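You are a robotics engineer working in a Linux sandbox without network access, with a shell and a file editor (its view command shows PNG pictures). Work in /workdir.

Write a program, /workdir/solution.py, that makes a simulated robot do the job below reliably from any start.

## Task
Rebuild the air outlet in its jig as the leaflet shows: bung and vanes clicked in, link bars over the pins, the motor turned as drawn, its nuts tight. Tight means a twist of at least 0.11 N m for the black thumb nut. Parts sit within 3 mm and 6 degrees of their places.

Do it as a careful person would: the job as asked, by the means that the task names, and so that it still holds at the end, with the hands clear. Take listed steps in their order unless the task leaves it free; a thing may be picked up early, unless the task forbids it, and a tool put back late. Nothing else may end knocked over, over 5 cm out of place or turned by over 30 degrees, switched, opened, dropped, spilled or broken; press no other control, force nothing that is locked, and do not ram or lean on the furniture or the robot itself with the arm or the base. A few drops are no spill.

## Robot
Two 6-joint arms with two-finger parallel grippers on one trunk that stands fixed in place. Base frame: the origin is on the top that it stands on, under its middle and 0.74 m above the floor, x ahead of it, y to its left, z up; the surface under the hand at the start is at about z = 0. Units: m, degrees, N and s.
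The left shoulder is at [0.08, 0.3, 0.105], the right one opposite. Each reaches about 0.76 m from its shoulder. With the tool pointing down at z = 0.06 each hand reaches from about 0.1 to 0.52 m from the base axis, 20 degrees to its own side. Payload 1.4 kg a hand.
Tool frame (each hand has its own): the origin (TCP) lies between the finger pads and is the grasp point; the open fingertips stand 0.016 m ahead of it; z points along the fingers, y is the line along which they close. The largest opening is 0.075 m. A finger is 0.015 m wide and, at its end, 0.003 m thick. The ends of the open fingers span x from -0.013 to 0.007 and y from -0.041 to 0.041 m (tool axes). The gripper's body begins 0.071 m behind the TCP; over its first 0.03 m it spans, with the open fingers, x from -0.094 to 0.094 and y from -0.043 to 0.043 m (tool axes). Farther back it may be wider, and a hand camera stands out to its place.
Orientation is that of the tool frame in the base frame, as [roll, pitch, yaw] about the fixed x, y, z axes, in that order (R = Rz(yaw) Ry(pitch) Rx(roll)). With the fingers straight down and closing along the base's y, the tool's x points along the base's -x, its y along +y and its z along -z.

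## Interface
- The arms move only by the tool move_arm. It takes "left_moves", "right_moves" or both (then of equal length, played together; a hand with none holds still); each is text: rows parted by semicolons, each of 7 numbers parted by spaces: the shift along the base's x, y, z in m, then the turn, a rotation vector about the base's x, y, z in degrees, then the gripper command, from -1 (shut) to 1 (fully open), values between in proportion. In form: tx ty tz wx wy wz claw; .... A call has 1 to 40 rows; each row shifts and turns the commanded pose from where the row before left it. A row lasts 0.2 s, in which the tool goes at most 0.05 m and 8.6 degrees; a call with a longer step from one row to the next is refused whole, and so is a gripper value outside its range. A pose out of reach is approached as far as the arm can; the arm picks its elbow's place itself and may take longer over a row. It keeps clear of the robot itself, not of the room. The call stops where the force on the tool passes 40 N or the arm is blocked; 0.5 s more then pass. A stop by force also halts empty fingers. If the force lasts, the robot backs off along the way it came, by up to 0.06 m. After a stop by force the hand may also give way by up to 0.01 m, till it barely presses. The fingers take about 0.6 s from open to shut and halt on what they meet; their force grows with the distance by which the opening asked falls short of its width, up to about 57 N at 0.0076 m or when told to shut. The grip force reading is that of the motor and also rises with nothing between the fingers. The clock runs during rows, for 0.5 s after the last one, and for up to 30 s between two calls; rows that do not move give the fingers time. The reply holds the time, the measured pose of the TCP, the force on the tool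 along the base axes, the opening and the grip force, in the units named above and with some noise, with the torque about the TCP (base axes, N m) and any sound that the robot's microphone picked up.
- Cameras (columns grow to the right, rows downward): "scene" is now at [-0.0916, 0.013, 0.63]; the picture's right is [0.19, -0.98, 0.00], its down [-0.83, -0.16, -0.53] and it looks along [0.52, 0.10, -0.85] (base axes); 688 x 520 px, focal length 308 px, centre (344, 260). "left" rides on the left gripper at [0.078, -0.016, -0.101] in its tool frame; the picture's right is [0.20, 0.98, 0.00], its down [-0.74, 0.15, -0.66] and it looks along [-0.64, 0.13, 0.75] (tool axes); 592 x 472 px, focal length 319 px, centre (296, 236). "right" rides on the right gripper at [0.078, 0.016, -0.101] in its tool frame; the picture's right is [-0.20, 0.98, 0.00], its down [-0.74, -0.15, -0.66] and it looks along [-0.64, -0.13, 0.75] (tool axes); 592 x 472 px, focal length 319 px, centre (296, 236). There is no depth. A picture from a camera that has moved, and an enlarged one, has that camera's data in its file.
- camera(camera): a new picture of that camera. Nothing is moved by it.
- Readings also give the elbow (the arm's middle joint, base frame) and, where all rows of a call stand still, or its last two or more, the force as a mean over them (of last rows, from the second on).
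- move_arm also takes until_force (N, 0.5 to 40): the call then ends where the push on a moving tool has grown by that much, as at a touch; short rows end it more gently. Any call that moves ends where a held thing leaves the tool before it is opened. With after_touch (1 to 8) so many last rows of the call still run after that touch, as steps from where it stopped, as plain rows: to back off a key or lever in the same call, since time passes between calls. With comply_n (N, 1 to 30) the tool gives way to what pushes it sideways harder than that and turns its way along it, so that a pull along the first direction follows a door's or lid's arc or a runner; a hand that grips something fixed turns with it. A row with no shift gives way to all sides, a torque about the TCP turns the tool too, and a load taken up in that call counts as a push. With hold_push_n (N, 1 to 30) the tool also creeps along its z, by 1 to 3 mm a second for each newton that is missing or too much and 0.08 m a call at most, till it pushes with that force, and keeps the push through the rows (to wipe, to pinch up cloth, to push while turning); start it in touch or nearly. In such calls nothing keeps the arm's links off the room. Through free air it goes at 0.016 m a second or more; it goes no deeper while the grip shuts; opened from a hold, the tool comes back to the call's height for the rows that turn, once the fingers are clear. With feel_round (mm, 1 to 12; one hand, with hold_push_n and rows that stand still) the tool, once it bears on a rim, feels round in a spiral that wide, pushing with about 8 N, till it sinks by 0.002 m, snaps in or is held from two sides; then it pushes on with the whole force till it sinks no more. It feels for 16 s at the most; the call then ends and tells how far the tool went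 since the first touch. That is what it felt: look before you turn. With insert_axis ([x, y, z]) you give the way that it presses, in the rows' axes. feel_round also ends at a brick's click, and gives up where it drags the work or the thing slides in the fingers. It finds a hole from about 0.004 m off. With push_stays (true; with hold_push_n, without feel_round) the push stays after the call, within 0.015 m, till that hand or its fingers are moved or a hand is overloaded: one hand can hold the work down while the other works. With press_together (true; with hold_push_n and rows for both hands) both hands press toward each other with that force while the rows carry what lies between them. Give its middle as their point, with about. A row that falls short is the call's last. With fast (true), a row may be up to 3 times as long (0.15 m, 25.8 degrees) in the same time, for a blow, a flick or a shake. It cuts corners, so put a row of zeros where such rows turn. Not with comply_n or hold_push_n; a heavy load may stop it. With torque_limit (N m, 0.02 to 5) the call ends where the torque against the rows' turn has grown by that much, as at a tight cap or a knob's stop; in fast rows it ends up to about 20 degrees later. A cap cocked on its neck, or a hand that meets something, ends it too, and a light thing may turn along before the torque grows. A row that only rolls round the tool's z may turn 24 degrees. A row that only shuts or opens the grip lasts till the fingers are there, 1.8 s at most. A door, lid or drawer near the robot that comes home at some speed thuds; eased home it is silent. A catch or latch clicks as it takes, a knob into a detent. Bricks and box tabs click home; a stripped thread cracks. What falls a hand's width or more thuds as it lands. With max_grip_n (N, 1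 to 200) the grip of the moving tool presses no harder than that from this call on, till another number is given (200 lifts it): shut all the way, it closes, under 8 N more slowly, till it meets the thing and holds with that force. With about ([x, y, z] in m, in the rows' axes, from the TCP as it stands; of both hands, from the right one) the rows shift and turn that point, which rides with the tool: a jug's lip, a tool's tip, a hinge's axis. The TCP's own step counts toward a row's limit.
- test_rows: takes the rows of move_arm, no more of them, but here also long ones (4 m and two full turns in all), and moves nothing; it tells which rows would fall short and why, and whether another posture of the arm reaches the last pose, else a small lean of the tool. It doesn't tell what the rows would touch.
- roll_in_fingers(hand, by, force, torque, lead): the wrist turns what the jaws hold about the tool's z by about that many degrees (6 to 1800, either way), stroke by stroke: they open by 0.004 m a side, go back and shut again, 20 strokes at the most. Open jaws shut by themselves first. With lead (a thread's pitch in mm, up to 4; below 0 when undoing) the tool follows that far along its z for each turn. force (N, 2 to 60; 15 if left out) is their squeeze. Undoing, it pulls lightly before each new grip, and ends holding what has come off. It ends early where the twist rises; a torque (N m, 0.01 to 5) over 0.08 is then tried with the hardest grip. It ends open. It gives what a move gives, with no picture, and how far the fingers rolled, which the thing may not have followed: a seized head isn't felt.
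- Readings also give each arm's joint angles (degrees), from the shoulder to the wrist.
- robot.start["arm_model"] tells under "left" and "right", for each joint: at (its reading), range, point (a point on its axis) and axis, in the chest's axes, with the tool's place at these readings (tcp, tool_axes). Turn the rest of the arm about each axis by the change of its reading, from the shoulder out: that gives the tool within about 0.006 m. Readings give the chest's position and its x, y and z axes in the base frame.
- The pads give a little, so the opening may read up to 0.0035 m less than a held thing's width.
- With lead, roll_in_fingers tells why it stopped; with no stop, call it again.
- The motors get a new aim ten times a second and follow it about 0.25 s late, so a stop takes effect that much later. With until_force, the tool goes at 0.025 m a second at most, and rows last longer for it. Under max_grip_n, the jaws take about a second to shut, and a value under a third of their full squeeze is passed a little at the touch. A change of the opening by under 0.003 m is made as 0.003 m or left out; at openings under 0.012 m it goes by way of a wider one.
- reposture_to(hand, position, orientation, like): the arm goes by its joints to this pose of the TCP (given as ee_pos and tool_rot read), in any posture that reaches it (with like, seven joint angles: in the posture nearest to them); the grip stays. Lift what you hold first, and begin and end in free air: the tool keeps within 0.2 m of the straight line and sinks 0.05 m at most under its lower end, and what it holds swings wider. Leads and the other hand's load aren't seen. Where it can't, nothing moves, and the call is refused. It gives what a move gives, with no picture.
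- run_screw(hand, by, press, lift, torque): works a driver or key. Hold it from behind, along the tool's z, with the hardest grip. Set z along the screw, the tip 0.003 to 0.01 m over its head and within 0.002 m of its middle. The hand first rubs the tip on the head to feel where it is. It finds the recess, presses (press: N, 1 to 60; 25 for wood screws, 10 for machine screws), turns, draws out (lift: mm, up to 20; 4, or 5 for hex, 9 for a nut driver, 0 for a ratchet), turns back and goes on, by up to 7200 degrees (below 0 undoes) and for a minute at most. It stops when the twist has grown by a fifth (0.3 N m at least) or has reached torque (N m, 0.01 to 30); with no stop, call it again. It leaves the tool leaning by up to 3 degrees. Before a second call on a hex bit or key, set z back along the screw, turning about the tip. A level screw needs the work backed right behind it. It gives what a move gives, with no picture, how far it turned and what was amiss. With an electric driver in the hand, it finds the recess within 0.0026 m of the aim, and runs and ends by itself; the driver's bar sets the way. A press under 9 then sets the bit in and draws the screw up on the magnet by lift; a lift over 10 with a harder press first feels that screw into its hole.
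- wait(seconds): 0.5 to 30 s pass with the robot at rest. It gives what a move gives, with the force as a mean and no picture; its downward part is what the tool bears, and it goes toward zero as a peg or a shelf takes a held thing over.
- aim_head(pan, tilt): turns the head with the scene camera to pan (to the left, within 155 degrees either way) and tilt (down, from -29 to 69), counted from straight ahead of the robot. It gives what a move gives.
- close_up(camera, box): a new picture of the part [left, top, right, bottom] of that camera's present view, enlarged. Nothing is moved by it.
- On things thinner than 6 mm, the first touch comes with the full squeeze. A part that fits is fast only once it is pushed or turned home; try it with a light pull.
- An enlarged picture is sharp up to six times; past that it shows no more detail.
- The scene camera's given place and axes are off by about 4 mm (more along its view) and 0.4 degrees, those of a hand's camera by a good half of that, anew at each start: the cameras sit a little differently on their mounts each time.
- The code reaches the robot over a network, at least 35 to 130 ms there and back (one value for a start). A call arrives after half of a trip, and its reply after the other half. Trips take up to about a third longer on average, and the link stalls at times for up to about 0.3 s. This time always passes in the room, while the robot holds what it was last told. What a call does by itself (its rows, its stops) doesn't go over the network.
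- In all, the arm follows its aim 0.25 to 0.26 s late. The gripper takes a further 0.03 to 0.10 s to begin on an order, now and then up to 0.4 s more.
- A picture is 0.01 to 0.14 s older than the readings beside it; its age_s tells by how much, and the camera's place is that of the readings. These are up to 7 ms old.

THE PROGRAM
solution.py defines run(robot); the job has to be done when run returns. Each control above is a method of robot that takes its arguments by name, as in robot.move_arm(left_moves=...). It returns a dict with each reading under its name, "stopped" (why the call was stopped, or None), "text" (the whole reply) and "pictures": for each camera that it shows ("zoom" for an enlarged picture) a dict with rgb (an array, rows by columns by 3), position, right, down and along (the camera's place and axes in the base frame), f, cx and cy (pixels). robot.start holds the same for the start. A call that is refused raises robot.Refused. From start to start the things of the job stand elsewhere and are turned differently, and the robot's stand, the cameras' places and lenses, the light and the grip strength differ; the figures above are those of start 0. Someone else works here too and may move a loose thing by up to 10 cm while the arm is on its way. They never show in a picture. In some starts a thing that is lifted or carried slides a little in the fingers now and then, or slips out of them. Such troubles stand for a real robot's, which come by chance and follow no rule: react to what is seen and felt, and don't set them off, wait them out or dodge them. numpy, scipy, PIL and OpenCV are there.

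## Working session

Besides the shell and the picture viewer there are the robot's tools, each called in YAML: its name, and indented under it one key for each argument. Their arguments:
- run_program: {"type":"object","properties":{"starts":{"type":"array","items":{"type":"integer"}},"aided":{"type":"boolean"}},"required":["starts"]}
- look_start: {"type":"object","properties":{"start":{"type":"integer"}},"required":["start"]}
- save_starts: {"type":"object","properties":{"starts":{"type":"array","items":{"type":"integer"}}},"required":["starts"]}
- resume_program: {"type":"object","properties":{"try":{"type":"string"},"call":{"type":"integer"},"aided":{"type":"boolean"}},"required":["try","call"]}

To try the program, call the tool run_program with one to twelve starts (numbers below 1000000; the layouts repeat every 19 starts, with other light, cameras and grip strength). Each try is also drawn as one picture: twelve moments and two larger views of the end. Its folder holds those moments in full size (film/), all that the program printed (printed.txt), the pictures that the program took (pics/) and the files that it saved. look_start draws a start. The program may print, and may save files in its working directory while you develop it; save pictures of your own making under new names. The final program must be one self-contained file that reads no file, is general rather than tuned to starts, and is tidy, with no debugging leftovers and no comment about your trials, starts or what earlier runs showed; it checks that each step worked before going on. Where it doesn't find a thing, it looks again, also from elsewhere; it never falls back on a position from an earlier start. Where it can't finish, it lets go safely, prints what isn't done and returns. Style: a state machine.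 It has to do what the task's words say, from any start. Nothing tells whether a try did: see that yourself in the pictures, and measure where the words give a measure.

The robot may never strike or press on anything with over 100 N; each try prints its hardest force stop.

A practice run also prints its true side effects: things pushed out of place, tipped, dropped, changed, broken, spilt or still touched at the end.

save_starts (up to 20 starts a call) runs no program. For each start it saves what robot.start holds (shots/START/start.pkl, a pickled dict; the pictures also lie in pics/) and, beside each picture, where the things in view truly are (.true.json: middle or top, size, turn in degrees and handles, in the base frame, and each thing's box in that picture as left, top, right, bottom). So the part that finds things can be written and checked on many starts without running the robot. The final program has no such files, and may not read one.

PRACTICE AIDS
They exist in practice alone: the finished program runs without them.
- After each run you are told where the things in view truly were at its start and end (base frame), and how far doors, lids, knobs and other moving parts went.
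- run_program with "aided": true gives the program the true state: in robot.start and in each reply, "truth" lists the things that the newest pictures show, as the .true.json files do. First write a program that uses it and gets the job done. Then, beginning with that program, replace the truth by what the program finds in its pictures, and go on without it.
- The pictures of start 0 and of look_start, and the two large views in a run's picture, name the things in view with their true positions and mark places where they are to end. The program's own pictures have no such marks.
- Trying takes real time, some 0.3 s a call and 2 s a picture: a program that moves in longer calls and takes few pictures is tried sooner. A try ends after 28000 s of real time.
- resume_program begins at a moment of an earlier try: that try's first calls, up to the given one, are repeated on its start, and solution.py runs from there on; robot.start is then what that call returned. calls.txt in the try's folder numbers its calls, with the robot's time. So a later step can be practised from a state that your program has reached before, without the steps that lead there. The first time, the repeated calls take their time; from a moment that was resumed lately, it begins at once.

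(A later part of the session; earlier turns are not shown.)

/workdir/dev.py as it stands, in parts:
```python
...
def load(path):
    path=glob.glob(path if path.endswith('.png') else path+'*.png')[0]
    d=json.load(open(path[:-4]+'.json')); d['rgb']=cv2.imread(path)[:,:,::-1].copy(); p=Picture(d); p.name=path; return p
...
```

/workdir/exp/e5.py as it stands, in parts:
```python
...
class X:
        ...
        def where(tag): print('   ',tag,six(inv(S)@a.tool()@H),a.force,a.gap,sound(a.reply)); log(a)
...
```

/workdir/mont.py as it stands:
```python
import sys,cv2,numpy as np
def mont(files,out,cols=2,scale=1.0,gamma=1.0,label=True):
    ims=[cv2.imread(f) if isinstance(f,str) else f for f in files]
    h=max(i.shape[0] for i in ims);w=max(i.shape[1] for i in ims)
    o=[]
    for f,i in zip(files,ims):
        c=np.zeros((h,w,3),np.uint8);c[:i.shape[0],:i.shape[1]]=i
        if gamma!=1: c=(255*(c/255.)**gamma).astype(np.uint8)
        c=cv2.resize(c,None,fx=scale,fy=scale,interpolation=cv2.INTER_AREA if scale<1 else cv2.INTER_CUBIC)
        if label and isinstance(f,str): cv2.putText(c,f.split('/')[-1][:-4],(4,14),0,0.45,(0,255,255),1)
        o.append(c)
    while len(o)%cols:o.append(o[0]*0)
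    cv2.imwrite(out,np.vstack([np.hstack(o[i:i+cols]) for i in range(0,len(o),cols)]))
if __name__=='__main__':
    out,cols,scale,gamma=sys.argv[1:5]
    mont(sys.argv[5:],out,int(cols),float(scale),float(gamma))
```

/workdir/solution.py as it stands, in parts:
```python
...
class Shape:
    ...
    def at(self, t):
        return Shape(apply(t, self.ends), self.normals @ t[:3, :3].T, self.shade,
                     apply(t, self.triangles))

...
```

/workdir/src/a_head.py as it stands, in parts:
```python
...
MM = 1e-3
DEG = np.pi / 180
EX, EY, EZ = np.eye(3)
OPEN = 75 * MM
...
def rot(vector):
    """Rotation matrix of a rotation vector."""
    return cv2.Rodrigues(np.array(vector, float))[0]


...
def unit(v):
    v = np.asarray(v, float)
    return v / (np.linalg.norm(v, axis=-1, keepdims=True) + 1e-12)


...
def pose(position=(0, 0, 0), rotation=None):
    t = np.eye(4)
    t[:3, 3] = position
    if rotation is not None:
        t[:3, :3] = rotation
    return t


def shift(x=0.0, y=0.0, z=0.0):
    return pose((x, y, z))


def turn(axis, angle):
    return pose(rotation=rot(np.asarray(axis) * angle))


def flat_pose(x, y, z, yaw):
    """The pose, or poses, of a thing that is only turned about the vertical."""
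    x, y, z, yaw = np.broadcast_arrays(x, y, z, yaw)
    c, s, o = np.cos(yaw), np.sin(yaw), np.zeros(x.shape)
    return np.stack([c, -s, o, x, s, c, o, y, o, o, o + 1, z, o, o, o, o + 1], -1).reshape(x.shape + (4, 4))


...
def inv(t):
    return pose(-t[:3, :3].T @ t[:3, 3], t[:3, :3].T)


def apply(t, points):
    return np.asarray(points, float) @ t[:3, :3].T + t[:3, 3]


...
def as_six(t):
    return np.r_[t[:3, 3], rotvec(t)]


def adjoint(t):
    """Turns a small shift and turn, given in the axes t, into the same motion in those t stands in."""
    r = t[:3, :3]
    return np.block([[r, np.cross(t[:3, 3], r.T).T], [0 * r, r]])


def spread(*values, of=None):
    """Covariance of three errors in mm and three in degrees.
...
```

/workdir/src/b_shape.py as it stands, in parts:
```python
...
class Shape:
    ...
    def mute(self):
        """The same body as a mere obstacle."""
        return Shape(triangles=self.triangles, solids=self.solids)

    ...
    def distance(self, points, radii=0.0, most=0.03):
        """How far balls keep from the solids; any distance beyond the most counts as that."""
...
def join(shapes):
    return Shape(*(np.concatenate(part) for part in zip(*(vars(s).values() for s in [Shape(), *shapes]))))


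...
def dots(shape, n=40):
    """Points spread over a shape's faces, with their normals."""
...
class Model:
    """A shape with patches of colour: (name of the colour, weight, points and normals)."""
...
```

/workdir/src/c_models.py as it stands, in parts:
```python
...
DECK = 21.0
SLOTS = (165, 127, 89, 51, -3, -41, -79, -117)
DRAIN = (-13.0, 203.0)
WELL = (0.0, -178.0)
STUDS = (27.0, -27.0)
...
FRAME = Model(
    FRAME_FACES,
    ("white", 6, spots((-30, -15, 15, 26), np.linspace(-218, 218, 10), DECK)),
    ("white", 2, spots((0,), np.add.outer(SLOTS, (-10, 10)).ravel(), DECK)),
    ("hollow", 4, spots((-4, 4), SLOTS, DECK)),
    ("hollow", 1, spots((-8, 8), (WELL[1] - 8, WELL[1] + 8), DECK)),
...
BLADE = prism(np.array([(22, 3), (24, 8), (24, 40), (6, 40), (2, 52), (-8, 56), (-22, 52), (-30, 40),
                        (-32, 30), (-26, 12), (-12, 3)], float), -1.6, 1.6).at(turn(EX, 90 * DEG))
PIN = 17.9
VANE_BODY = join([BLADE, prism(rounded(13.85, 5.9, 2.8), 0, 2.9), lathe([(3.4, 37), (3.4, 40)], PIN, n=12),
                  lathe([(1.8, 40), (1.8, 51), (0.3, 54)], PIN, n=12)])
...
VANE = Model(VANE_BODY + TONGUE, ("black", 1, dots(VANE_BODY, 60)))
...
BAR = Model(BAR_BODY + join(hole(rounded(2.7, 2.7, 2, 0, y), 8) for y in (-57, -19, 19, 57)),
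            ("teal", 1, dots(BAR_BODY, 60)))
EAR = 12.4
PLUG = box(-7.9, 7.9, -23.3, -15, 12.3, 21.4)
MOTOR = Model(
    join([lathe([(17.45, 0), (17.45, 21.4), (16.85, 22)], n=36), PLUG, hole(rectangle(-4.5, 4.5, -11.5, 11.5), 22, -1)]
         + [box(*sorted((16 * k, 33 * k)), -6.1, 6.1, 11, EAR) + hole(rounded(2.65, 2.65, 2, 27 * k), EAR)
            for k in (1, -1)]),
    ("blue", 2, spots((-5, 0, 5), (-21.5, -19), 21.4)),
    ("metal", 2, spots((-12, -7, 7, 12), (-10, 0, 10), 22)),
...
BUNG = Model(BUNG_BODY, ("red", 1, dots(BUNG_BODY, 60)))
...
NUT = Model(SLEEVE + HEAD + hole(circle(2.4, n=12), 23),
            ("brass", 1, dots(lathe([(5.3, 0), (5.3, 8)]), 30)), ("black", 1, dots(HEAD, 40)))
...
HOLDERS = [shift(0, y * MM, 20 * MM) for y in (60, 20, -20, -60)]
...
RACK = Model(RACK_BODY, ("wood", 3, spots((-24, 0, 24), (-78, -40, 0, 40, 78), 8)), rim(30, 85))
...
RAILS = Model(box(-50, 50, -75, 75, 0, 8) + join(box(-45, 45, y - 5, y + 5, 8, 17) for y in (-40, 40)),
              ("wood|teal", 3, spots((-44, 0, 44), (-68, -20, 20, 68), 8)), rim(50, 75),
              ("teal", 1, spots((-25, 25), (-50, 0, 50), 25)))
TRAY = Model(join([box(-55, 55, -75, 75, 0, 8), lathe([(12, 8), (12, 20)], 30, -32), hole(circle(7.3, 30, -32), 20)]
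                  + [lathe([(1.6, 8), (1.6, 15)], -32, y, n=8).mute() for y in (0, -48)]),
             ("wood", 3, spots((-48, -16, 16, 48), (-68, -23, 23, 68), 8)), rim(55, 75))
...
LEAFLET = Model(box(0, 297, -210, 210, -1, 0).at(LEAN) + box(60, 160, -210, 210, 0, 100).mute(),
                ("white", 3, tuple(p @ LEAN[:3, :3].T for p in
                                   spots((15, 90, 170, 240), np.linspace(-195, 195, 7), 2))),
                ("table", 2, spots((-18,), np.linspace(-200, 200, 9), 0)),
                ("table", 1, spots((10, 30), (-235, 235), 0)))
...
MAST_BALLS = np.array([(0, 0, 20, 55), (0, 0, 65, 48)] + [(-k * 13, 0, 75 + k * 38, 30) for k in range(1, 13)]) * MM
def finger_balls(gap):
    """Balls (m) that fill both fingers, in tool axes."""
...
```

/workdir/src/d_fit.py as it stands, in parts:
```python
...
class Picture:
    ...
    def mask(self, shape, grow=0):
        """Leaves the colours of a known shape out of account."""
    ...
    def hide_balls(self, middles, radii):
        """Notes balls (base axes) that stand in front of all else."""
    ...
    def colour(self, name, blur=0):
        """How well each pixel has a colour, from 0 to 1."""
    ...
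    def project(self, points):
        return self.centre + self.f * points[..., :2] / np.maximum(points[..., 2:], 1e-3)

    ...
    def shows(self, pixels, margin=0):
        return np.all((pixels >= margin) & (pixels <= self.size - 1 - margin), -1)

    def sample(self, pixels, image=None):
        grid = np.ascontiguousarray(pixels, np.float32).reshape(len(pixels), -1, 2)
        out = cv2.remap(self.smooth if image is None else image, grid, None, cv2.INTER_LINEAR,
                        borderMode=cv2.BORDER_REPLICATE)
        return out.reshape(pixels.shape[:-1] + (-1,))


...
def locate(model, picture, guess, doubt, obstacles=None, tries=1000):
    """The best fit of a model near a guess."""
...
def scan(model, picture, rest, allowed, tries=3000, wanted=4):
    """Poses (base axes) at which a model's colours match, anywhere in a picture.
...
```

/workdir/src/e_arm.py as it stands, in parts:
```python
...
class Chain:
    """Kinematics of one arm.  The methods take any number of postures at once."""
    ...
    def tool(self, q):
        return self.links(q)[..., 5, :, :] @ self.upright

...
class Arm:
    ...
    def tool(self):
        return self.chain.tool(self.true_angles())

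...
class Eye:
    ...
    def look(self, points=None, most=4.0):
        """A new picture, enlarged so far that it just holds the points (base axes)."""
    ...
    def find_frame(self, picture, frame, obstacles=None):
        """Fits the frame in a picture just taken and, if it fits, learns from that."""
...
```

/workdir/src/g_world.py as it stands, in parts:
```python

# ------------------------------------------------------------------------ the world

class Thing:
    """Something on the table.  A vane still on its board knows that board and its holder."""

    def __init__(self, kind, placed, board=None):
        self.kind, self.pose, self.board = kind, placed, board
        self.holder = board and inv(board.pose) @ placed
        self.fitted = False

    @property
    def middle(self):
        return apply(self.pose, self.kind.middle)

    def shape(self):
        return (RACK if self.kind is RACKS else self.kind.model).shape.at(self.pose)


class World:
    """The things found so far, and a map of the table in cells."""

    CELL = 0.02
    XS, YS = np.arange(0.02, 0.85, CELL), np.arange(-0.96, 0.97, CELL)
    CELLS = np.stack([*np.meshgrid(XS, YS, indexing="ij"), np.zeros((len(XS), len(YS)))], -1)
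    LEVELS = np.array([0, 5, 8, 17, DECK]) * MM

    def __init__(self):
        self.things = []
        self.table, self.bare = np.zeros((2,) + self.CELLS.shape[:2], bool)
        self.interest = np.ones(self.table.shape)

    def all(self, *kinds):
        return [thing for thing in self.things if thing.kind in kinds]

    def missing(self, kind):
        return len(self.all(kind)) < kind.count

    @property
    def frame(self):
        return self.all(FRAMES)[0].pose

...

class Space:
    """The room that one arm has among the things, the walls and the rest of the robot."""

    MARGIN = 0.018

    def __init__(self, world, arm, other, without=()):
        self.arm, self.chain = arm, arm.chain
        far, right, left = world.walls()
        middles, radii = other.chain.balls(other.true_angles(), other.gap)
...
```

```bash
cd /workdir && grep -h -o "stopped in row[^']*" runs/*/printed.txt | sed 's/row [0-9]*/row N/' | cut -c1-220 | sort | uniq -c | sort -rn | head; grep -h -o "heard[^]]*" runs/*/printed.txt | sort | uniq -c | head; python3 -c "
from dev import *
s=pickle.load(open('shots/0/start.pkl','rb'))
print([k for k in s]); print(s['arm_model']['right']['range'])
c=Chain(s,'right'); print(c.tool(np.radians([0,-25,95,70,90,0])))
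for n in range(19):
    s=pickle.load(open('shots/%d/start.pkl'%n,'rb')); p=s['pictures']['scene']; print(n,np.round(p['position'],2),np.round(p['along'],2),round(p['f']),p['rgb'].shape[:2],s.get('head pan, tilt'),np.round(s['arm_model']['right']['point'][0],3), s['pictures']['right']['f'])
"; grep -v "^ " runs/017_start0/printed.txt | head -20; sed -n 8,30p runs/017_start0/printed.txt | cut -c1-200
```

```text
      2 stopped in row N (left hand): the force on the tool changed by as much as was asked; the commanded pose now lies on the row
      1 stopped in row N (right hand): the torque grew by the amount asked; the commanded pose is now the measured one None
      1 stopped in row N (left hand): the force on the tool passed its limit at 40 N (the readings are from after the stop); the commanded pose is now the measured one
      3 heard', 'pictures'
     14 heard: snap'
      1 heard: snap', 'stops so far: 1, the hardest at 40 N', 'stopped in row 3 (left hand): the force on the tool passed its limit at 40 N (the readings are from after the stop); the commanded pose is now the measured one'
['stopped', 'text', 'time_s', 'left_ee_pos', 'left_tool_rot', 'left_ft_force', 'left_wrist_torque', 'left_finger_gap', 'left_finger_force', 'left_joint angles', 'left_elbow', 'right_ee_pos', 'right_tool_rot', 'right_ft_force', 'right_wrist_torque', 'right_finger_gap', 'right_finger_force', 'right_joint angles', 'right_elbow', 'chest position', 'chest axes', 'head pan, tilt', 'pictures', 'arm_model']
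[[-148.0, 173.0], [-88.0, 118.0], [0.0, 0.0], [2.0, 175.0], [-88.0, 88.0], [2.0, 178.0], [-118.0, 118.0]]
[[-0.77 -0.    0.64  0.3 ]
 [ 0.    1.    0.   -0.3 ]
 [-0.64  0.   -0.77  0.27]
 [ 0.    0.    0.    1.  ]]
0 [-0.09  0.01  0.63] [ 0.52  0.1  -0.85] 308 (520, 688) [10.7, 57.9] [ 0.06 -0.3  -0.04] 319.2
1 [ 0.04 -0.07  1.14] [ 0.23  0.12 -0.97] 621 (520, 688) None [ 0.06 -0.3  -0.04] 319.2
2 [-0.09  0.    0.63] [ 0.51  0.02 -0.86] 288 (520, 688) [2.4, 59.3] [ 0.06 -0.3  -0.04] 319.2
3 [-0.12  0.23  1.44] [ 0.27 -0.1  -0.96] 714 (520, 688) None [ 0.06 -0.3  -0.04] 319.2
4 [-0.09 -0.03  0.64] [ 0.6  -0.22 -0.77] 338 (520, 688) [-20.5, 50.4] [ 0.06 -0.3  -0.04] 319.2
5 [-0.1   0.01  0.62] [ 0.39  0.07 -0.92] 297 (520, 688) [9.9, 66.8] [ 0.06 -0.3  -0.04] 319.2
6 [ 0.06 -0.29  1.07] [ 0.2   0.24 -0.95] 541 (520, 688) None [ 0.06 -0.3  -0.04] 319.2
7 [ 0.01 -0.12  1.09] [ 0.21  0.13 -0.97] 570 (520, 688) None [ 0.06 -0.3  -0.04] 319.2
8 [0.02 0.24 1.06] [ 0.21 -0.14 -0.97] 467 (520, 688) None [ 0.06 -0.3  -0.04] 319.2
9 [-0.44 -0.5   0.54] [ 0.76  0.49 -0.42] 550 (520, 688) None [ 0.06 -0.3  -0.04] 319.2
10 [-0.09 -0.07  1.45] [ 0.22  0.16 -0.96] 714 (520, 688) None [ 0.06 -0.3  -0.04] 319.2
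11 [-0.04 -0.18  1.15] [ 0.25  0.13 -0.96] 564 (520, 688) None [ 0.06 -0.3  -0.04] 319.2
12 [-0.36  0.42  0.67] [ 0.74 -0.43 -0.52] 714 (520, 688) None [ 0.06 -0.3  -0.04] 319.2
13 [-0.26  0.4   0.82] [ 0.59 -0.4  -0.7 ] 714 (520, 688) None [ 0.06 -0.3  -0.04] 319.2
14 [-0.08 -0.01  0.64] [ 0.64 -0.07 -0.77] 285 (520, 688) [-6.0, 50.2] [ 0.06 -0.3  -0.04] 319.2
15 [-0.08  0.04  1.47] [ 0.23 -0.02 -0.97] 714 (520, 688) None [ 0.06 -0.3  -0.04] 319.2
16 [ 0.01 -0.15  1.11] [ 0.28  0.17 -0.95] 589 (520, 688) None [ 0.06 -0.3  -0.04] 319.2
17 [-0.01  0.15  1.1 ] [ 0.23 -0.04 -0.97] 583 (520, 688) None [ 0.06 -0.3  -0.04] 319.2
18 [ 0.05 -0.07  1.12] [ 0.17  0.12 -0.98] 610 (520, 688) None [ 0.06 -0.3  -0.04] 319.2
mount True [ 75.24 -14.19 -98.95]
 gap 0.0023 56.6 [ 0.56  1.18 -0.24  0.15 -0.    0.03]
   hover frame True 1.00 n224 tcp moved [-1.54  0.55 -0.73  0.29  0.01  0.07]
   held 1.00 0.21 [ 0.1   0.02  0.4  -0.19  0.13 -0.03] [0.37 0.09 0.45 0.17 0.35 0.26]
   hover frame True 1.00 n225 tcp moved [-0.11 -0.1   0.11  0.04 -0.06  0.  ]
   held 0.98 0.20 [ 0.06 -0.01  0.06 -0.03 -0.11  0.04] [0.37 0.09 0.45 0.17 0.35 0.26]
    hover [ 0.04  0.03 13.11  0.06 -0.02  0.06] [-0.23 -0.03  1.41] 0.0023 []
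    in [ 0.17  0.05  0.94  0.01 -0.15  0.06] [0.32 0.13 4.68] 0.0023 []
    push 8 [ 0.03  0.09  0.5   0.01 -0.15  0.06] [ 1.6 -1.2 14.1] 0.0023 []
    push 16 [-0.03 -0.05 -0.28  0.01 -0.15  0.02] [ 0.9 -0.2 19.6] 0.0023 ['heard: snap']
    unload [ 0.48 -0.19 -0.5  -0.02 -0.26  0.02] [ 1.5 -0.4  6. ] 0.0023 []
   hover frame True 1.00 n212 tcp moved [-0.13  0.06  0.24 -0.   -0.08  0.06]
   held 0.97 0.22 [-0.06  0.04  0.04  0.04 -0.03  0.03] [0.36 0.1  0.45 0.17 0.34 0.26]
    seen [ 0.29 -0.08 -0.28  0.05 -0.26  0.06] [ 1.5 -0.4  6. ] 0.0023 []
 SEATED 0.86 0.08 [-0.09 -0.26 -0.23  0.09  0.05  0.07] [0.38 0.09 0.58 0.12 0.31 0.14]
 see 0.87 0.90 [-1.08  1.17 -0.64  0.4  -0.11  0.18] [0.09 0.05 0.13 0.05 0.12 0.05]
 see 0.84 0.82 [-0.08  0.1   0.06 -0.02  0.03  0.  ] [0.08 0.04 0.11 0.05 0.11 0.05]
 gap 0.0023 57.2 [ 0.7   0.31 -3.68 -0.01  0.29  0.14]
   hover frame True 0.98 n185 tcp moved [-0.38  0.37 -0.34  0.05  0.06  0.02]
   held 0.75 0.22 [-3.17 -0.4  -1.45  0.21  2.7  -0.07] [0.49 0.1  0.58 0.19 0.8  0.27]
   hover frame True 0.99 n182 tcp moved [-0.33  0.08  0.33  0.02 -0.02 -0.03]
   held 0.78 0.18 [-0.1   0.02 -0.63  0.09 -0.9  -0.04] [0.47 0.09 0.49 0.17 0.55 0.25]
    hover [ 4.46 -1.32 15.54 -0.36 -0.81  0.12] [ 2.37 -0.03  4.33] 0.0023 []
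    in [ 4.23 -1.4  14.85 -0.56 -1.29  0.08] [ 0.17  0.31 17.65] 0.0023 []
```

```bash
cd /workdir && cat runs/017_start4/printed.txt | cut -c1-170 | tail -n 22; sed -n 7,45p runs/017_start19/printed.txt | cut -c1-150; tail -n 16 runs/017_start0/printed.txt | cut -c1-150
```

```text
   right frame True 1.00 n182 tcp moved [-1.61  2.75 -0.17  1.4   1.22 -4.88]
   right frame True 0.99 n228 tcp moved [-2.38 -0.73  0.44 -0.34 -0.26 -0.02]
   right frame True 0.97 n179 tcp moved [ 0.77 -0.16 -0.05  0.03 -0.02  0.04]
   right frame True 0.93 n204 tcp moved [-0.54  0.34 -0.74  0.21  0.03 -0.06]
 see 0.99 0.99 [-0.08 -1.2  -0.24 -0.36 -0.49 -0.  ] [0.24 0.1  0.33 0.3  0.3  0.1 ]
 see 0.94 0.97 [ 0.36  0.33  0.4  -0.02 -0.21  0.  ] [0.26 0.09 0.25 0.28 0.31 0.1 ]
 gap 0.0144 57.6 [ 1.52 -0.74  2.25  0.03 -0.2  -0.19]
   hover frame True 1.00 n161 tcp moved [-1.87 -0.87 -2.   -0.26  0.14  0.13]
   held 0.95 0.88 [ 0.42 -0.09  0.58  0.05  0.56  0.02] [0.48 0.17 0.32 0.47 0.68 0.69]
   hover frame True 0.98 n149 tcp moved [ 0.1  -0.14  0.04 -0.01 -0.06  0.04]
   held 0.95 0.87 [-0.1   0.   -0.02  0.12  0.27  0.01] [0.49 0.16 0.32 0.45 0.67 0.69]
    hover [ 1.09 -0.99 13.77  0.01 -0.1  -0.11] [1.15 1.13 0.44] 0.0144 []
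    in [ 1.11 -0.69  1.29  0.06 -0.31 -0.06] [ 0.26 -0.53  3.78] 0.0144 []
    push 6 [ 0.39 -0.86  0.23  0.02 -0.13 -0.06] [ 0.  -1.   9.3] 0.0144 []
    push 12 [-0.   -0.96 -0.38 -0.01 -0.03 -0.06] [-1.6 -0.2 14.1] 0.0144 []
    push 18 [-1.7  -1.08 -2.07 -0.01  0.3  -0.03] [-1.1 -0.5 20.7] 0.0144 []
    push 24 [-5.28 -1.51 -8.15 -0.15  1.45  0.  ] [-0.8  0.  24.1] 0.0144 ['heard: snap']
    unload [-0.2  -0.3  -2.    0.15  0.12  0.02] [-1.7  0.1  8.7] 0.0144 []
   hover frame True 0.97 n146 tcp moved [ 0.99  0.32  1.72  0.16 -0.29  0.  ]
   held 0.74 0.80 [-0.62  0.09  0.16  0.11  1.45 -0.01] [0.63 0.19 0.32 0.5  0.93 0.7 ]
    seen [ 0.56 -0.61 -0.07  0.09  0.95 -0.  ] [-1.7  0.1  8.7] 0.0144 []
 SEATED 0.83 0.91 [ 1.92 -0.62  1.54  0.38  0.72 -0.  ] [0.51 0.21 0.49 0.6  0.74 0.1 ]
 see 0.70 0.96 [ 0.22 -2.07  0.45  0.3   0.33 -0.18] [0.09 0.14 0.19 0.23 0.23 0.14]
 gap 0.0334 57.4 [-1.14  0.75  0.32  0.02 -0.23  0.13]
   hover frame True 0.96 n204 tcp moved [-0.06  0.23  0.54  0.11 -0.05  0.01]
   held 0.70 0.62 [ 0.27 -0.81 -0.44 -0.5   0.02  1.99] [0.16 0.24 0.29 0.38 0.4  0.33]
   hover frame True 0.97 n200 tcp moved [ 0.15 -0.16  0.33  0.04 -0.07 -0.02]
   held 0.75 0.75 [ 0.07 -0.25 -0.28 -0.21 -0.12  0.03] [0.16 0.23 0.29 0.37 0.39 0.31]
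    hover [-0.18 -0.04 17.42 -0.04 -0.06  0.07] [ 1.5   1.25 -1.73] 0.0334 []
    in [ 0.11 -0.04  1.74 -0.06 -0.02  0.07] [ 0.15 -0.09  1.02] 0.0334 []
    push 4 [-0.44 -0.32 -0.24 -0.07  0.02  0.07] [-0.9  0.1  5.7] 0.0334 []
    push 8 [-0.41 -0.66 -0.44 -0.17  0.01  0.07] [-0.7  0.4 10.7] 0.0334 []
    unload [-0.2  -0.56 -0.48 -0.15 -0.04  0.07] [0.2 0.  5.7] 0.0334 []
   hover frame True 0.97 n212 tcp moved [ 0.16  0.19  0.29  0.05 -0.04 -0.01]
   held 0.56 0.74 [-0.16  0.14  0.    0.27  0.2  -0.02] [0.17 0.29 0.31 0.42 0.43 0.35]
    seen [-0.41  0.22 -0.26  0.42  0.33  0.01] [0.2 0.  5.7] 0.0334 []
 SEATED 0.67 0.82 [-1.37  0.23 -0.14 -0.26  0.2   0.35] [0.18 0.27 0.4  0.48 0.46 0.25]
 see 0.88 0.49 [-0.16  0.44 -2.45  1.17 -2.13  0.46] [0.31 0.15 0.47 0.41 0.37 1.72]
 see 0.86 0.40 [ 1.34  0.01  2.08 -1.34  2.5   0.04] [0.19 0.18 0.37 0.51 0.48 1.52]
 gap 0.0168 57.0 [ 0.99  2.45 -0.39 -0.1  -0.1   0.58]
   hover frame True 0.96 n138 tcp moved [ 0.26  0.55  0.36  0.07 -0.13  0.02]
   held 0.94 0.07 [ 0.7  -0.14 -0.43 -0.06 -1.11  0.03] [0.41 0.3  0.61 0.67 1.1  0.68]
   hover frame True 0.98 n149 tcp moved [-0.3   0.34  0.03  0.01  0.    0.09]
   held 1.00 0.07 [ 0.28 -0.1  -0.35 -0.08 -1.02  0.03] [0.4  0.3  0.61 0.67 1.1  0.68]
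    hover [ 0.55 -0.11 15.45  0.05  0.02 -0.02] [-0.02 -0.75 -0.19] 0.0168 []
    in [-0.03 -0.5   3.16 -0.27  0.2  -0.37] [-0.17 -2.81  5.18] 0.0168 []
    push 4 [-0.22 -0.68  2.35 -0.29  0.32 -0.36] [-0.4 -3.2  8.9] 0.0168 []
    unload [-0.87 -0.59  3.24 -0.2   0.7  -0.33] [-0.2 -1.   3.7] 0.0168 []
   hover frame True 0.95 n137 tcp moved [ 0.42 -0.4  -0.    0.01 -0.   -0.13]
   held 0.81 0.09 [ 0.11  0.04 -0.07 -0.09 -0.34 -0.05] [0.42 0.3  0.61 0.67 1.16 0.68]
    seen [-0.89  0.03  3.19 -0.36  1.52 -0.39] [-0.2 -1.   3.7] 0.0168 []
 RELEASED 1.00 0.01 [ 0.45 -0.24 -3.83  0.81 -1.67  0.04] [0.47 0.34 1.01 0.94 0.82 0.99]
 again 0.98 0.35 [ 0.92  0.54  1.29 -0.3   0.87  0.03] [0.49 0.28 0.85 0.8  0.77 0.99]
ready t113 [-0.69 -0.36 30.1 ] w89.5 [3.04 2.26 0.76] [-0.07, 0.06, -0.04] 0.0296 0.1 None None
  half t120 [-0.97  0.35 30.38] w1.3 [-3.2 -2.6 -2. ] [0.07, 0.06, 0.06] 0.017 16.6 None None
  end t124 [-0.58  0.61 29.65] w-89.0 [ 3.2  1.1 -0.7] [-0.02, 0.03, 0.07] 0.017 17.2 None None
   nut frame True 0.97 n197 tcp moved [-0.45  0.26 -0.68  0.19  0.13 -0.11]
NUT 0.73 z 25.87
ready t132 [-1.06 -0.47 33.04] w90.5 [3.06 1.74 0.54] [-0.01, 0.06, -0.04] 0.03 0.1 None None
  half t139 [ 0.09  0.42 32.88] w1.9 [-3.5 -2.1  0.1] [-0.11, -0.03, 0.05] 0.017 16.9 None None
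  end t143 [-0.34  0.64 32.62] w-88.7 [1.7 0.5 0.1] [0.09, -0.11, 0.08] 0.017 16.8 None None
 see 1.00 0.96 [ 1.74  0.47 -0.11  0.14 -2.05  0.41] [0.05 0.18 0.47 0.37 0.44 0.05]
 see 0.99 0.94 [ 0.77  0.21 -0.64 -0.29 -2.81 -0.12] [0.06 0.1  0.29 0.28 0.45 0.05]
 gap 0.0109 56.9 [ 0.82  0.93  0.33 -0.18 -0.08  0.24]
   hover frame True 0.98 n52 tcp moved [-1.02  0.22 -0.54  0.03  0.18  0.06]
   held 0.98 0.69 [-0.02 -0.68  0.66  0.13  0.48 -0.07] [0.09 0.1  0.27 0.29 0.47 0.09]
   hover frame True 1.00 n54 tcp moved [ 0.36 -0.26  0.29  0.03 -0.07 -0.11]
   held 0.97 0.77 [-0.02 -0.    0.09  0.02  0.27  0.01] [0.09 0.11 0.28 0.3  0.47 0.1 ]
    hover [-0.22  0.13 17.34 -0.08  0.    0.03] [-1.79  0.98 -0.6 ] 0.0109 []
    in [ 0.59 -0.23  1.23 -0.25 -0.28  0.04] [-0.09  0.58  1.55] 0.0109 []
    push 4 [ 0.7  -0.29  0.64 -0.27 -0.32  0.04] [ 2.1 -1.9  6.2] 0.0109 []
    push 8 [ 0.52 -0.17  0.08 -0.22 -0.24  0.04] [ 1.1 -0.8  8.6] 0.0109 []
    unload [ 0.67 -0.26 -0.09 -0.25 -0.27  0.04] [0.7 0.7 2.6] 0.0109 []
   hover frame True 1.00 n52 tcp moved [ 0.03 -0.08  0.04  0.02 -0.01 -0.04]
   held 0.97 0.65 [-0.01  0.05  0.22  0.46  0.07  0.03] [0.09 0.11 0.28 0.32 0.47 0.09]
    seen [ 1.23 -0.6   0.05  0.2  -0.5   0.02] [0.7 0.7 2.6] 0.0109 []
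 SEATED 0.98 0.81 [ 0.25 -0.18  0.55  0.52  0.22  0.01] [0.06 0.17 0.41 0.35 0.51 0.06]
```

```bash
cd /workdir && python3 - <<'EOF'
s=open('src/g_world.py').read()
i=s.index('class Space:')
rest=s[i:]
world='''
# ------------------------------------------------------------------------ the world

class Thing:
    """Something on the table; its pose is None while it isn't known.

    A vane that still stands on its board knows that board and its holder there.
    """

    def __init__(self, kind, board=None, holder=None):
        self.kind, self.board, self.holder = kind, board, holder
        self.pose = None
        self.fitted = False

    @property
    def middle(self):
        return apply(self.pose, self.kind.middle)

    def shape(self):
        return (RACK if self.kind is RACKS else self.kind.model).shape.at(self.pose)


class World:
    """The things of the job, and a map of the table in cells."""

    CELL = 0.02
    XS, YS = np.arange(0.02, 0.85, CELL), np.arange(-0.96, 0.97, CELL)
    CELLS = np.stack([*np.meshgrid(XS, YS, indexing="ij"), np.zeros((len(XS), len(YS)))], -1)
    LEVELS = np.array([0, 5, 8, 17, DECK]) * MM

    def __init__(self):
        self.things = [Thing(kind) for kind in KINDS if kind is not VANES for _ in range(kind.count)]
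        self.things += [Thing(VANES, board, holder) for board in self.lost(RACKS) for holder in HOLDERS]
        self.table, self.bare = np.zeros((2,) + self.CELLS.shape[:2], bool)
        self.interest = np.ones(self.table.shape)

    def known(self, *kinds):
        return [thing for thing in self.things if thing.kind in (kinds or KINDS) and thing.pose is not None]

    def lost(self, *kinds):
        return [thing for thing in self.things if thing.kind in (kinds or KINDS) and thing.pose is None
                and not thing.board]

    @property
    def frame(self):
        return self.things[0].pose

    def model(self, thing):
        """What a thing looks like: a board of vanes with those that are still on it."""
        if thing.kind is RACKS:
            return loaded_rack([vane.holder for vane in self.things if vane.board is thing])
        return thing.kind.model

    def shapes(self, without=(), near=None, within=0.2):
        """The known things as obstacles; given a point, only those round it."""
        return join(thing.shape().mute() for thing in self.known() if thing not in without and (
            near is None or np.linalg.norm(thing.middle - near) < within + thing.kind.size / 2))

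    def move(self, thing, placed):
        """Gives a thing its pose, or None, and with a board the vanes on it."""
        thing.pose = placed
        for vane in self.things:
            if vane.board is thing:
                vane.pose = None if placed is None else placed @ vane.holder

    def forget(self, thing, round_):
        """Notes that a thing is not where it was, and must be somewhere round a point."""
        self.move(thing, None)
        self.interest = 0.02 + np.exp(-0.5 * np.sum((self.CELLS - round_)[..., :2] ** 2, 2) / 0.1 ** 2)

    def settle(self, kind, placed, eye):
        """Moves a pose along the line of sight till it rests on what is under it."""
        placed = kind.laid(placed)
        way = apply(placed, kind.middle) - eye
        low = apply(placed, kind.corners)[:, 2].min()
        ground = join(thing.shape() for thing in self.known(FRAMES, *BOARD_KINDS))
        for height in sorted(self.LEVELS, key=lambda z: abs(z - low)) if kind.grasps else [0]:
            moved = pose(way * (height - low) / way[2]) @ placed
            gap = ground.distance(apply(moved, kind.dots)).min()
            if not kind.grasps or (gap > -2 * MM and (height == 0 or gap < 2 * MM)):
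                return moved
        return placed

    def walls(self):
        """How far the table is known to reach: ahead, to the right and to the left."""
        xs, ys = (values[self.table.sum(axis) >= 5] for axis, values in ((1, self.XS), (0, self.YS)))
        return xs.max(initial=0.66), ys.min(initial=-0.46), ys.max(initial=0.46)

    def inside(self, points, margin=0.0):
        far, right, left = self.walls()
        x, y = points[..., 0], points[..., 1]
        return (x > 0.02 + margin) & (x < far - margin) & (y > right + margin) & (y < left - margin)

    def note_table(self, picture):
        """Notes which cells a picture shows, and which of them as bare table."""
        seen = apply(inv(picture.pose), self.CELLS)
        pixels = picture.project(seen)
        shown = picture.shows(pixels, 3) & (picture.sample(pixels, picture.covered)[..., 0] == 0)
        shown &= np.linalg.norm(seen, axis=2) < picture.f / 250
        table = shown & (picture.sample(pixels, picture.colour("table", 1))[..., 0] > 0.7)
        self.table |= table
        self.bare = np.where(shown, table, self.bare)
        return shown * sharpness(seen, picture.f)

    def free_spots(self, without):
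        """Middles of bare patches of the table, with the room round each."""
        points = self.CELLS + (0, 0, 0.004)
        gone = without.shape().distance(points) < 0.015
        room = np.minimum(ndimage.distance_transform_edt(np.pad(self.bare | gone, 1))[1:-1, 1:-1] * self.CELL,
                          self.shapes([without]).distance(points, most=0.12))
        return self.CELLS[room > 0.055], room[room > 0.055]


def sharpness(seen, f):
    """How well a camera makes out small things at some points in its axes, from 0 to 1."""
    return np.minimum(1, (f / 850 / np.linalg.norm(seen, axis=-1)) ** 3)

'''
open('src/g_world.py','w').write(world)
open('src/h_plan.py','w').write('\n# ------------------------------------------------------------------------- planning\n\n'+rest)
EOF
cat > src/f_kinds.py <<'EOF'

# ----------------------------------------------------- kinds of things, ways to hold them

def hand(point, yaw=0.0, tilt=0.0):
    """A tool pose that points down, but for a tilt ahead about the line along which it closes."""
    return pose(point, rot(EZ * yaw) @ rot(-EY * tilt) @ np.diag([-1.0, 1.0, -1.0]))


class Grasp:
    """The pads meet at a point of the part, some depth ahead of the TCP (mm, degrees)."""

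    def __init__(self, point, depth, yaw, tilt, width, cost, roll=0, flat=True):
        self.width, self.cost, self.flat = width * MM, cost, flat
        self.pads = pose(np.multiply(point, MM)) @ turn(EX, roll * DEG) @ hand((0, 0, 0), yaw * DEG, tilt * DEG)
        self.pose = self.pads @ shift(z=-depth * MM)
        self.opening = np.clip(self.width + 18 * MM, 34 * MM, OPEN)

    def spares(self, shape):
        """Whether the shut fingers keep off a shape of the part."""
        balls = finger_balls(self.width)
        return shape.distance(apply(self.pose, balls[:, :3]), balls[:, 3]).min() > 1 * MM


class Kind:
    """What is known beforehand of a kind of thing.

    downs: the ways in which it can lie, the usual one first.  turns: how many turns about
    its z look alike.  entry: how far over its seat it first meets the work.
    """

    def __init__(self, name, model, count, downs=(-EZ,), turns=1, grasps=(), entry=0.0, clicks=False):
        self.name, self.model, self.count, self.clicks = name, model, count, clicks
        self.grasps, self.entry, self.round = list(grasps), entry * MM, turns > 2
        self.symmetries = flat_pose(0, 0, 0, np.arange(turns) * 2 * np.pi / turns)
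        corners = model.shape.triangles.reshape(-1, 3)
        self.corners = corners[ConvexHull(corners).vertices]
        self.dots = np.r_[dots(model.shape, 50)[0], self.corners[::len(self.corners) // 16 + 1]]
        self.middle, self.size = (corners.min(0) + corners.max(0)) / 2, np.ptp(corners, axis=0).max()
        self.rests = []
        for down in unit(downs):
            axis = EY if abs(down[2]) > 0.99 else unit(np.cross(down, -EZ))
            rest = turn(axis, np.arccos(-down[2]))
            self.rests.append(shift(*-apply(rest, self.middle)[:2], -apply(rest, self.corners)[:, 2].min()) @ rest)

    def laid(self, placed):
        """The pose turned into one of the ways to lie, if it is nearly in one."""
        if self.round:
            placed = placed @ turn(EZ, np.arctan2(placed[2, 1], placed[2, 0]))
        for rest in self.rests:
            up = placed[:3, :3] @ rest[2, :3]
            if up[2] > np.cos(6 * DEG):
                middle = apply(placed, self.middle)
                return pose(middle, rot(np.cross(up, EZ))) @ pose(-middle) @ placed
        return placed

    def doubt(self, placed, *values):
        """Covariance in own axes of errors of the middle along and about the base's axes (mm, degrees)."""
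        change = adjoint(pose(self.middle))
        return change @ spread(*values, of=placed) @ change.T

    def around(self, placed, margin):
        """Points that enclose the thing with a margin."""
        ways = np.r_[np.eye(3), -np.eye(3)]
        return (apply(placed, self.corners)[:, None] + margin * ways).reshape(-1, 3)


def loaded_rack(holders):
    vanes = [("black", 2, dots(join(BLADE.at(t) for t in holders), 60))] if holders else []
    return Model(RACK.shape + join(VANE_BODY.at(t) for t in holders), *RACK.patches, *vanes)


TILTS = np.arange(-135, 136, 7.5)
FRAMES = Kind("frame", FRAME, 1)
LEAFLETS = Kind("leaflet", LEAFLET, 1)
RACKS = Kind("vane board", loaded_rack(HOLDERS), 2)
RAIL_BOARDS = Kind("link board", RAILS, 1, turns=2)
TRAYS = Kind("motor board", TRAY, 1)
BUNGS = Kind("bung", BUNG, 1, (-EZ, (-4, 0, 1), (-2, 0, -1), EZ), 24,
             [Grasp((0, 0, 21), 11, 0, t, 16, abs(t - 7.5) / 30, flat=False) for t in TILTS[::2]], 10.6, True)
VANES = Kind("vane", VANE, 8, ((0, 14, 1), (0, -14, 1)), 1,
             [Grasp((-4, 0, 39), 7, yaw, t, 3.2, abs(t - 12) / 25 + yaw / 180)
              for yaw in (0, 180) for t in range(-20, 51, 5)], 10.4, True)
BARS = Kind("link bar", BAR, 2, (-EZ,), 2,
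            [Grasp((0, y, 5.5 + abs(t) / 25), 12, -90, t, 12, abs(t - 5) / 30 + abs(y - 3) / 25)
             for y in (3, -35, 41) for t in range(-25, 46, 10)], 14)
MOTORS = Kind("motor", MOTOR, 1, (-EZ, EZ), 1,
              filter(lambda grasp: grasp.spares(PLUG),
                     [Grasp((0, 0, 19.5), 11, yaw + k, t, 35, abs(t) / 30, flat=False)
                      for yaw in (45, 135, 225, 315) for k in (-7, 0, 7) for t in range(-30, 46, 7)]), 14.2)
NUTS = Kind("nut", NUT, 2, (-EX, EZ, -EZ), 24,
            [Grasp((0, 0, 18.5), 11, 0, t, 18, abs(t + 45) / 90, flat=False) for t in TILTS]
            + [Grasp((0, 0, 11.5), 11, 0, 0, 23, 2, roll) for roll in (90, -90)], 12.8)
BOARD_KINDS = (RACKS, RAIL_BOARDS, TRAYS)
KINDS = (FRAMES, LEAFLETS, *BOARD_KINDS, BARS, MOTORS, BUNGS, NUTS, VANES)

# The leaflet's steps, in their order: what goes where in the frame's axes.
LEAFLET_STEPS = (
    [("drain bung", BUNGS, shift(*np.r_[DRAIN, DECK - 10.6] * MM))]
    + [("vane %d" % (k + 1), VANES, shift(0, y * MM, DECK * MM)) for k, y in enumerate(SLOTS)]
    + [("link bar %d" % (k + 1), BARS, shift(PIN * MM, np.mean(SLOTS[4 * k:4 * k + 4]) * MM, (DECK + 40) * MM))
       for k in (0, 1)]
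    + [("motor", MOTORS, shift(*np.r_[WELL, DECK - 11] * MM))]
    + [("nut %d" % (k + 1), NUTS, shift(x * MM, WELL[1] * MM, (DECK + EAR - 11) * MM)) for k, x in enumerate(STUDS)])
EOF
cat > src/i_scout.py <<'EOF'


# -------------------------------------------------------------------- finding things

class Scout:
    """Finds things in the cameras' pictures and keeps the world up to date."""

    def __init__(self, world, arms):
        self.world, self.arms = world, arms

    def obstacles(self, picture, thing, placed):
        """What may hide a thing, in the camera's axes."""
        company = [other for other in self.world.things if thing in (other, other.board)]
        return self.world.shapes(company, apply(placed, thing.kind.middle)).at(inv(picture.pose))

    def take_bearings(self, eye, picture, without=()):
        """Corrects an arm's calibration by the frame, if its picture shows that."""
        if self.world.frame is None:
            return False
        obstacles = self.world.shapes([self.world.things[0], *without], self.world.frame[:3, 3], 0.05)
        return eye.find_frame(picture, self.world.frame, obstacles.at(inv(picture.pose)))

    def fit(self, picture, thing, guesses, *doubts):
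        """The best pose of a thing near one of some guesses, or None if it isn't there."""
        kind, model, to_camera = thing.kind, self.world.model(thing), inv(picture.pose)
        fits = [locate(model, picture, to_camera @ guess, kind.doubt(guess, *doubts),
                       self.obstacles(picture, thing, guess)) for guess in guesses]
        best = int(np.argmax([fit.merit for fit in fits]))
        placed = picture.pose @ fits[best].pose
        if kind.round:
            placed = placed @ turn(EZ, -as_six(inv(guesses[best]) @ placed)[5])
        return placed if self.trusts(kind, fits[best]) else None

    @staticmethod
    def trusts(kind, fit):
        return fit.support > 0.6 and fit.count >= 25 and fit.support + fit.colour > 1.15

    def check(self, eye, thing, margin, *doubts, flip=False):
        """Looks whether a thing is near where it is thought to be, and notes just where."""
        whole = thing.board or thing
        picture = eye.look((whole if flip else thing).kind.around((whole if flip else thing).pose, margin))
        if thing.fitted:
            self.take_bearings(eye, picture)
        guesses = [whole.pose]
        if flip and len(whole.kind.symmetries) == 1:
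            guesses.append(pose(whole.middle) @ turn(EZ, np.pi) @ pose(-whole.middle) @ whole.pose)
        placed = self.fit(picture, whole, guesses, *doubts)
        if placed is not None:
            self.world.move(whole, placed)
        return placed is not None

    def survey(self, eye, kinds):
        """Takes a picture and looks all over it for the things that are missing."""
        world, picture = self.world, eye.look()
        if eye.arm:
            self.take_bearings(eye, picture)
        for middles, radii in [arm.balls() for arm in self.arms] + [(MAST_BALLS[:, :3], MAST_BALLS[:, 3])]:
            picture.hide_balls(middles, radii)
        in_view = picture.covered.copy()
        for kind in kinds:
            for thing in world.lost(kind):
                picture.covered = in_view.copy()
                for other in world.known():
                    if other.kind.grasps or other.kind is LEAFLETS or not kind.grasps:
                        picture.mask(other.shape().at(inv(picture.pose)), 4 * MM)
                if not self.spot(eye, picture, thing):
                    break
        picture.covered = in_view
        picture.mask(world.shapes([t for t in world.things if t.kind is not LEAFLETS]).at(inv(picture.pose)))
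        sharp = world.note_table(picture)
        if set(kinds) == set(KINDS):
            world.interest *= 1 - 0.9 * sharp

    def spot(self, eye, picture, thing):
        """Scans a picture for a thing's colours, and takes a closer look at the likeliest places."""
        world, kind = self.world, thing.kind
        rests = kind.rests if thing.strayed else kind.rests[:1]
        found = [hit for rest in rests
                 for hit in scan(world.model(thing), picture, rest, lambda points: world.inside(points, -0.1))]
        found = [guess for score, guess in sorted(found, key=lambda hit: -hit[0])[:12] if score > 0.45]
        for _ in range(3):
            if not found:
                break
            middle = apply(found[0], kind.middle)
            same = [np.linalg.norm(apply(guess, kind.middle) - middle) < 0.4 * kind.size for guess in found]
            guesses = [guess for guess, near in zip(found, same) if near][:4]
            found = [guess for guess, near in zip(found, same) if not near]
            close = picture if kind.size > 0.3 else eye.look(kind.around(guesses[0], 0.03), 5)
            width = 3 + 40 * kind.size
            placed = self.fit(close, thing, guesses, width, width, 4, 1, 1, 3 + 0.3 / kind.size)
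            if placed is None:
                continue
            placed = world.settle(kind, placed, picture.pose[:3, 3])
            if all(np.linalg.norm(other.middle - apply(placed, kind.middle)) > min(0.025 + 0.1 * kind.size, 0.035)
                   for other in world.known(kind)):
                world.move(thing, placed)
                return True
        return False
EOF
```

```text
(no output)
```

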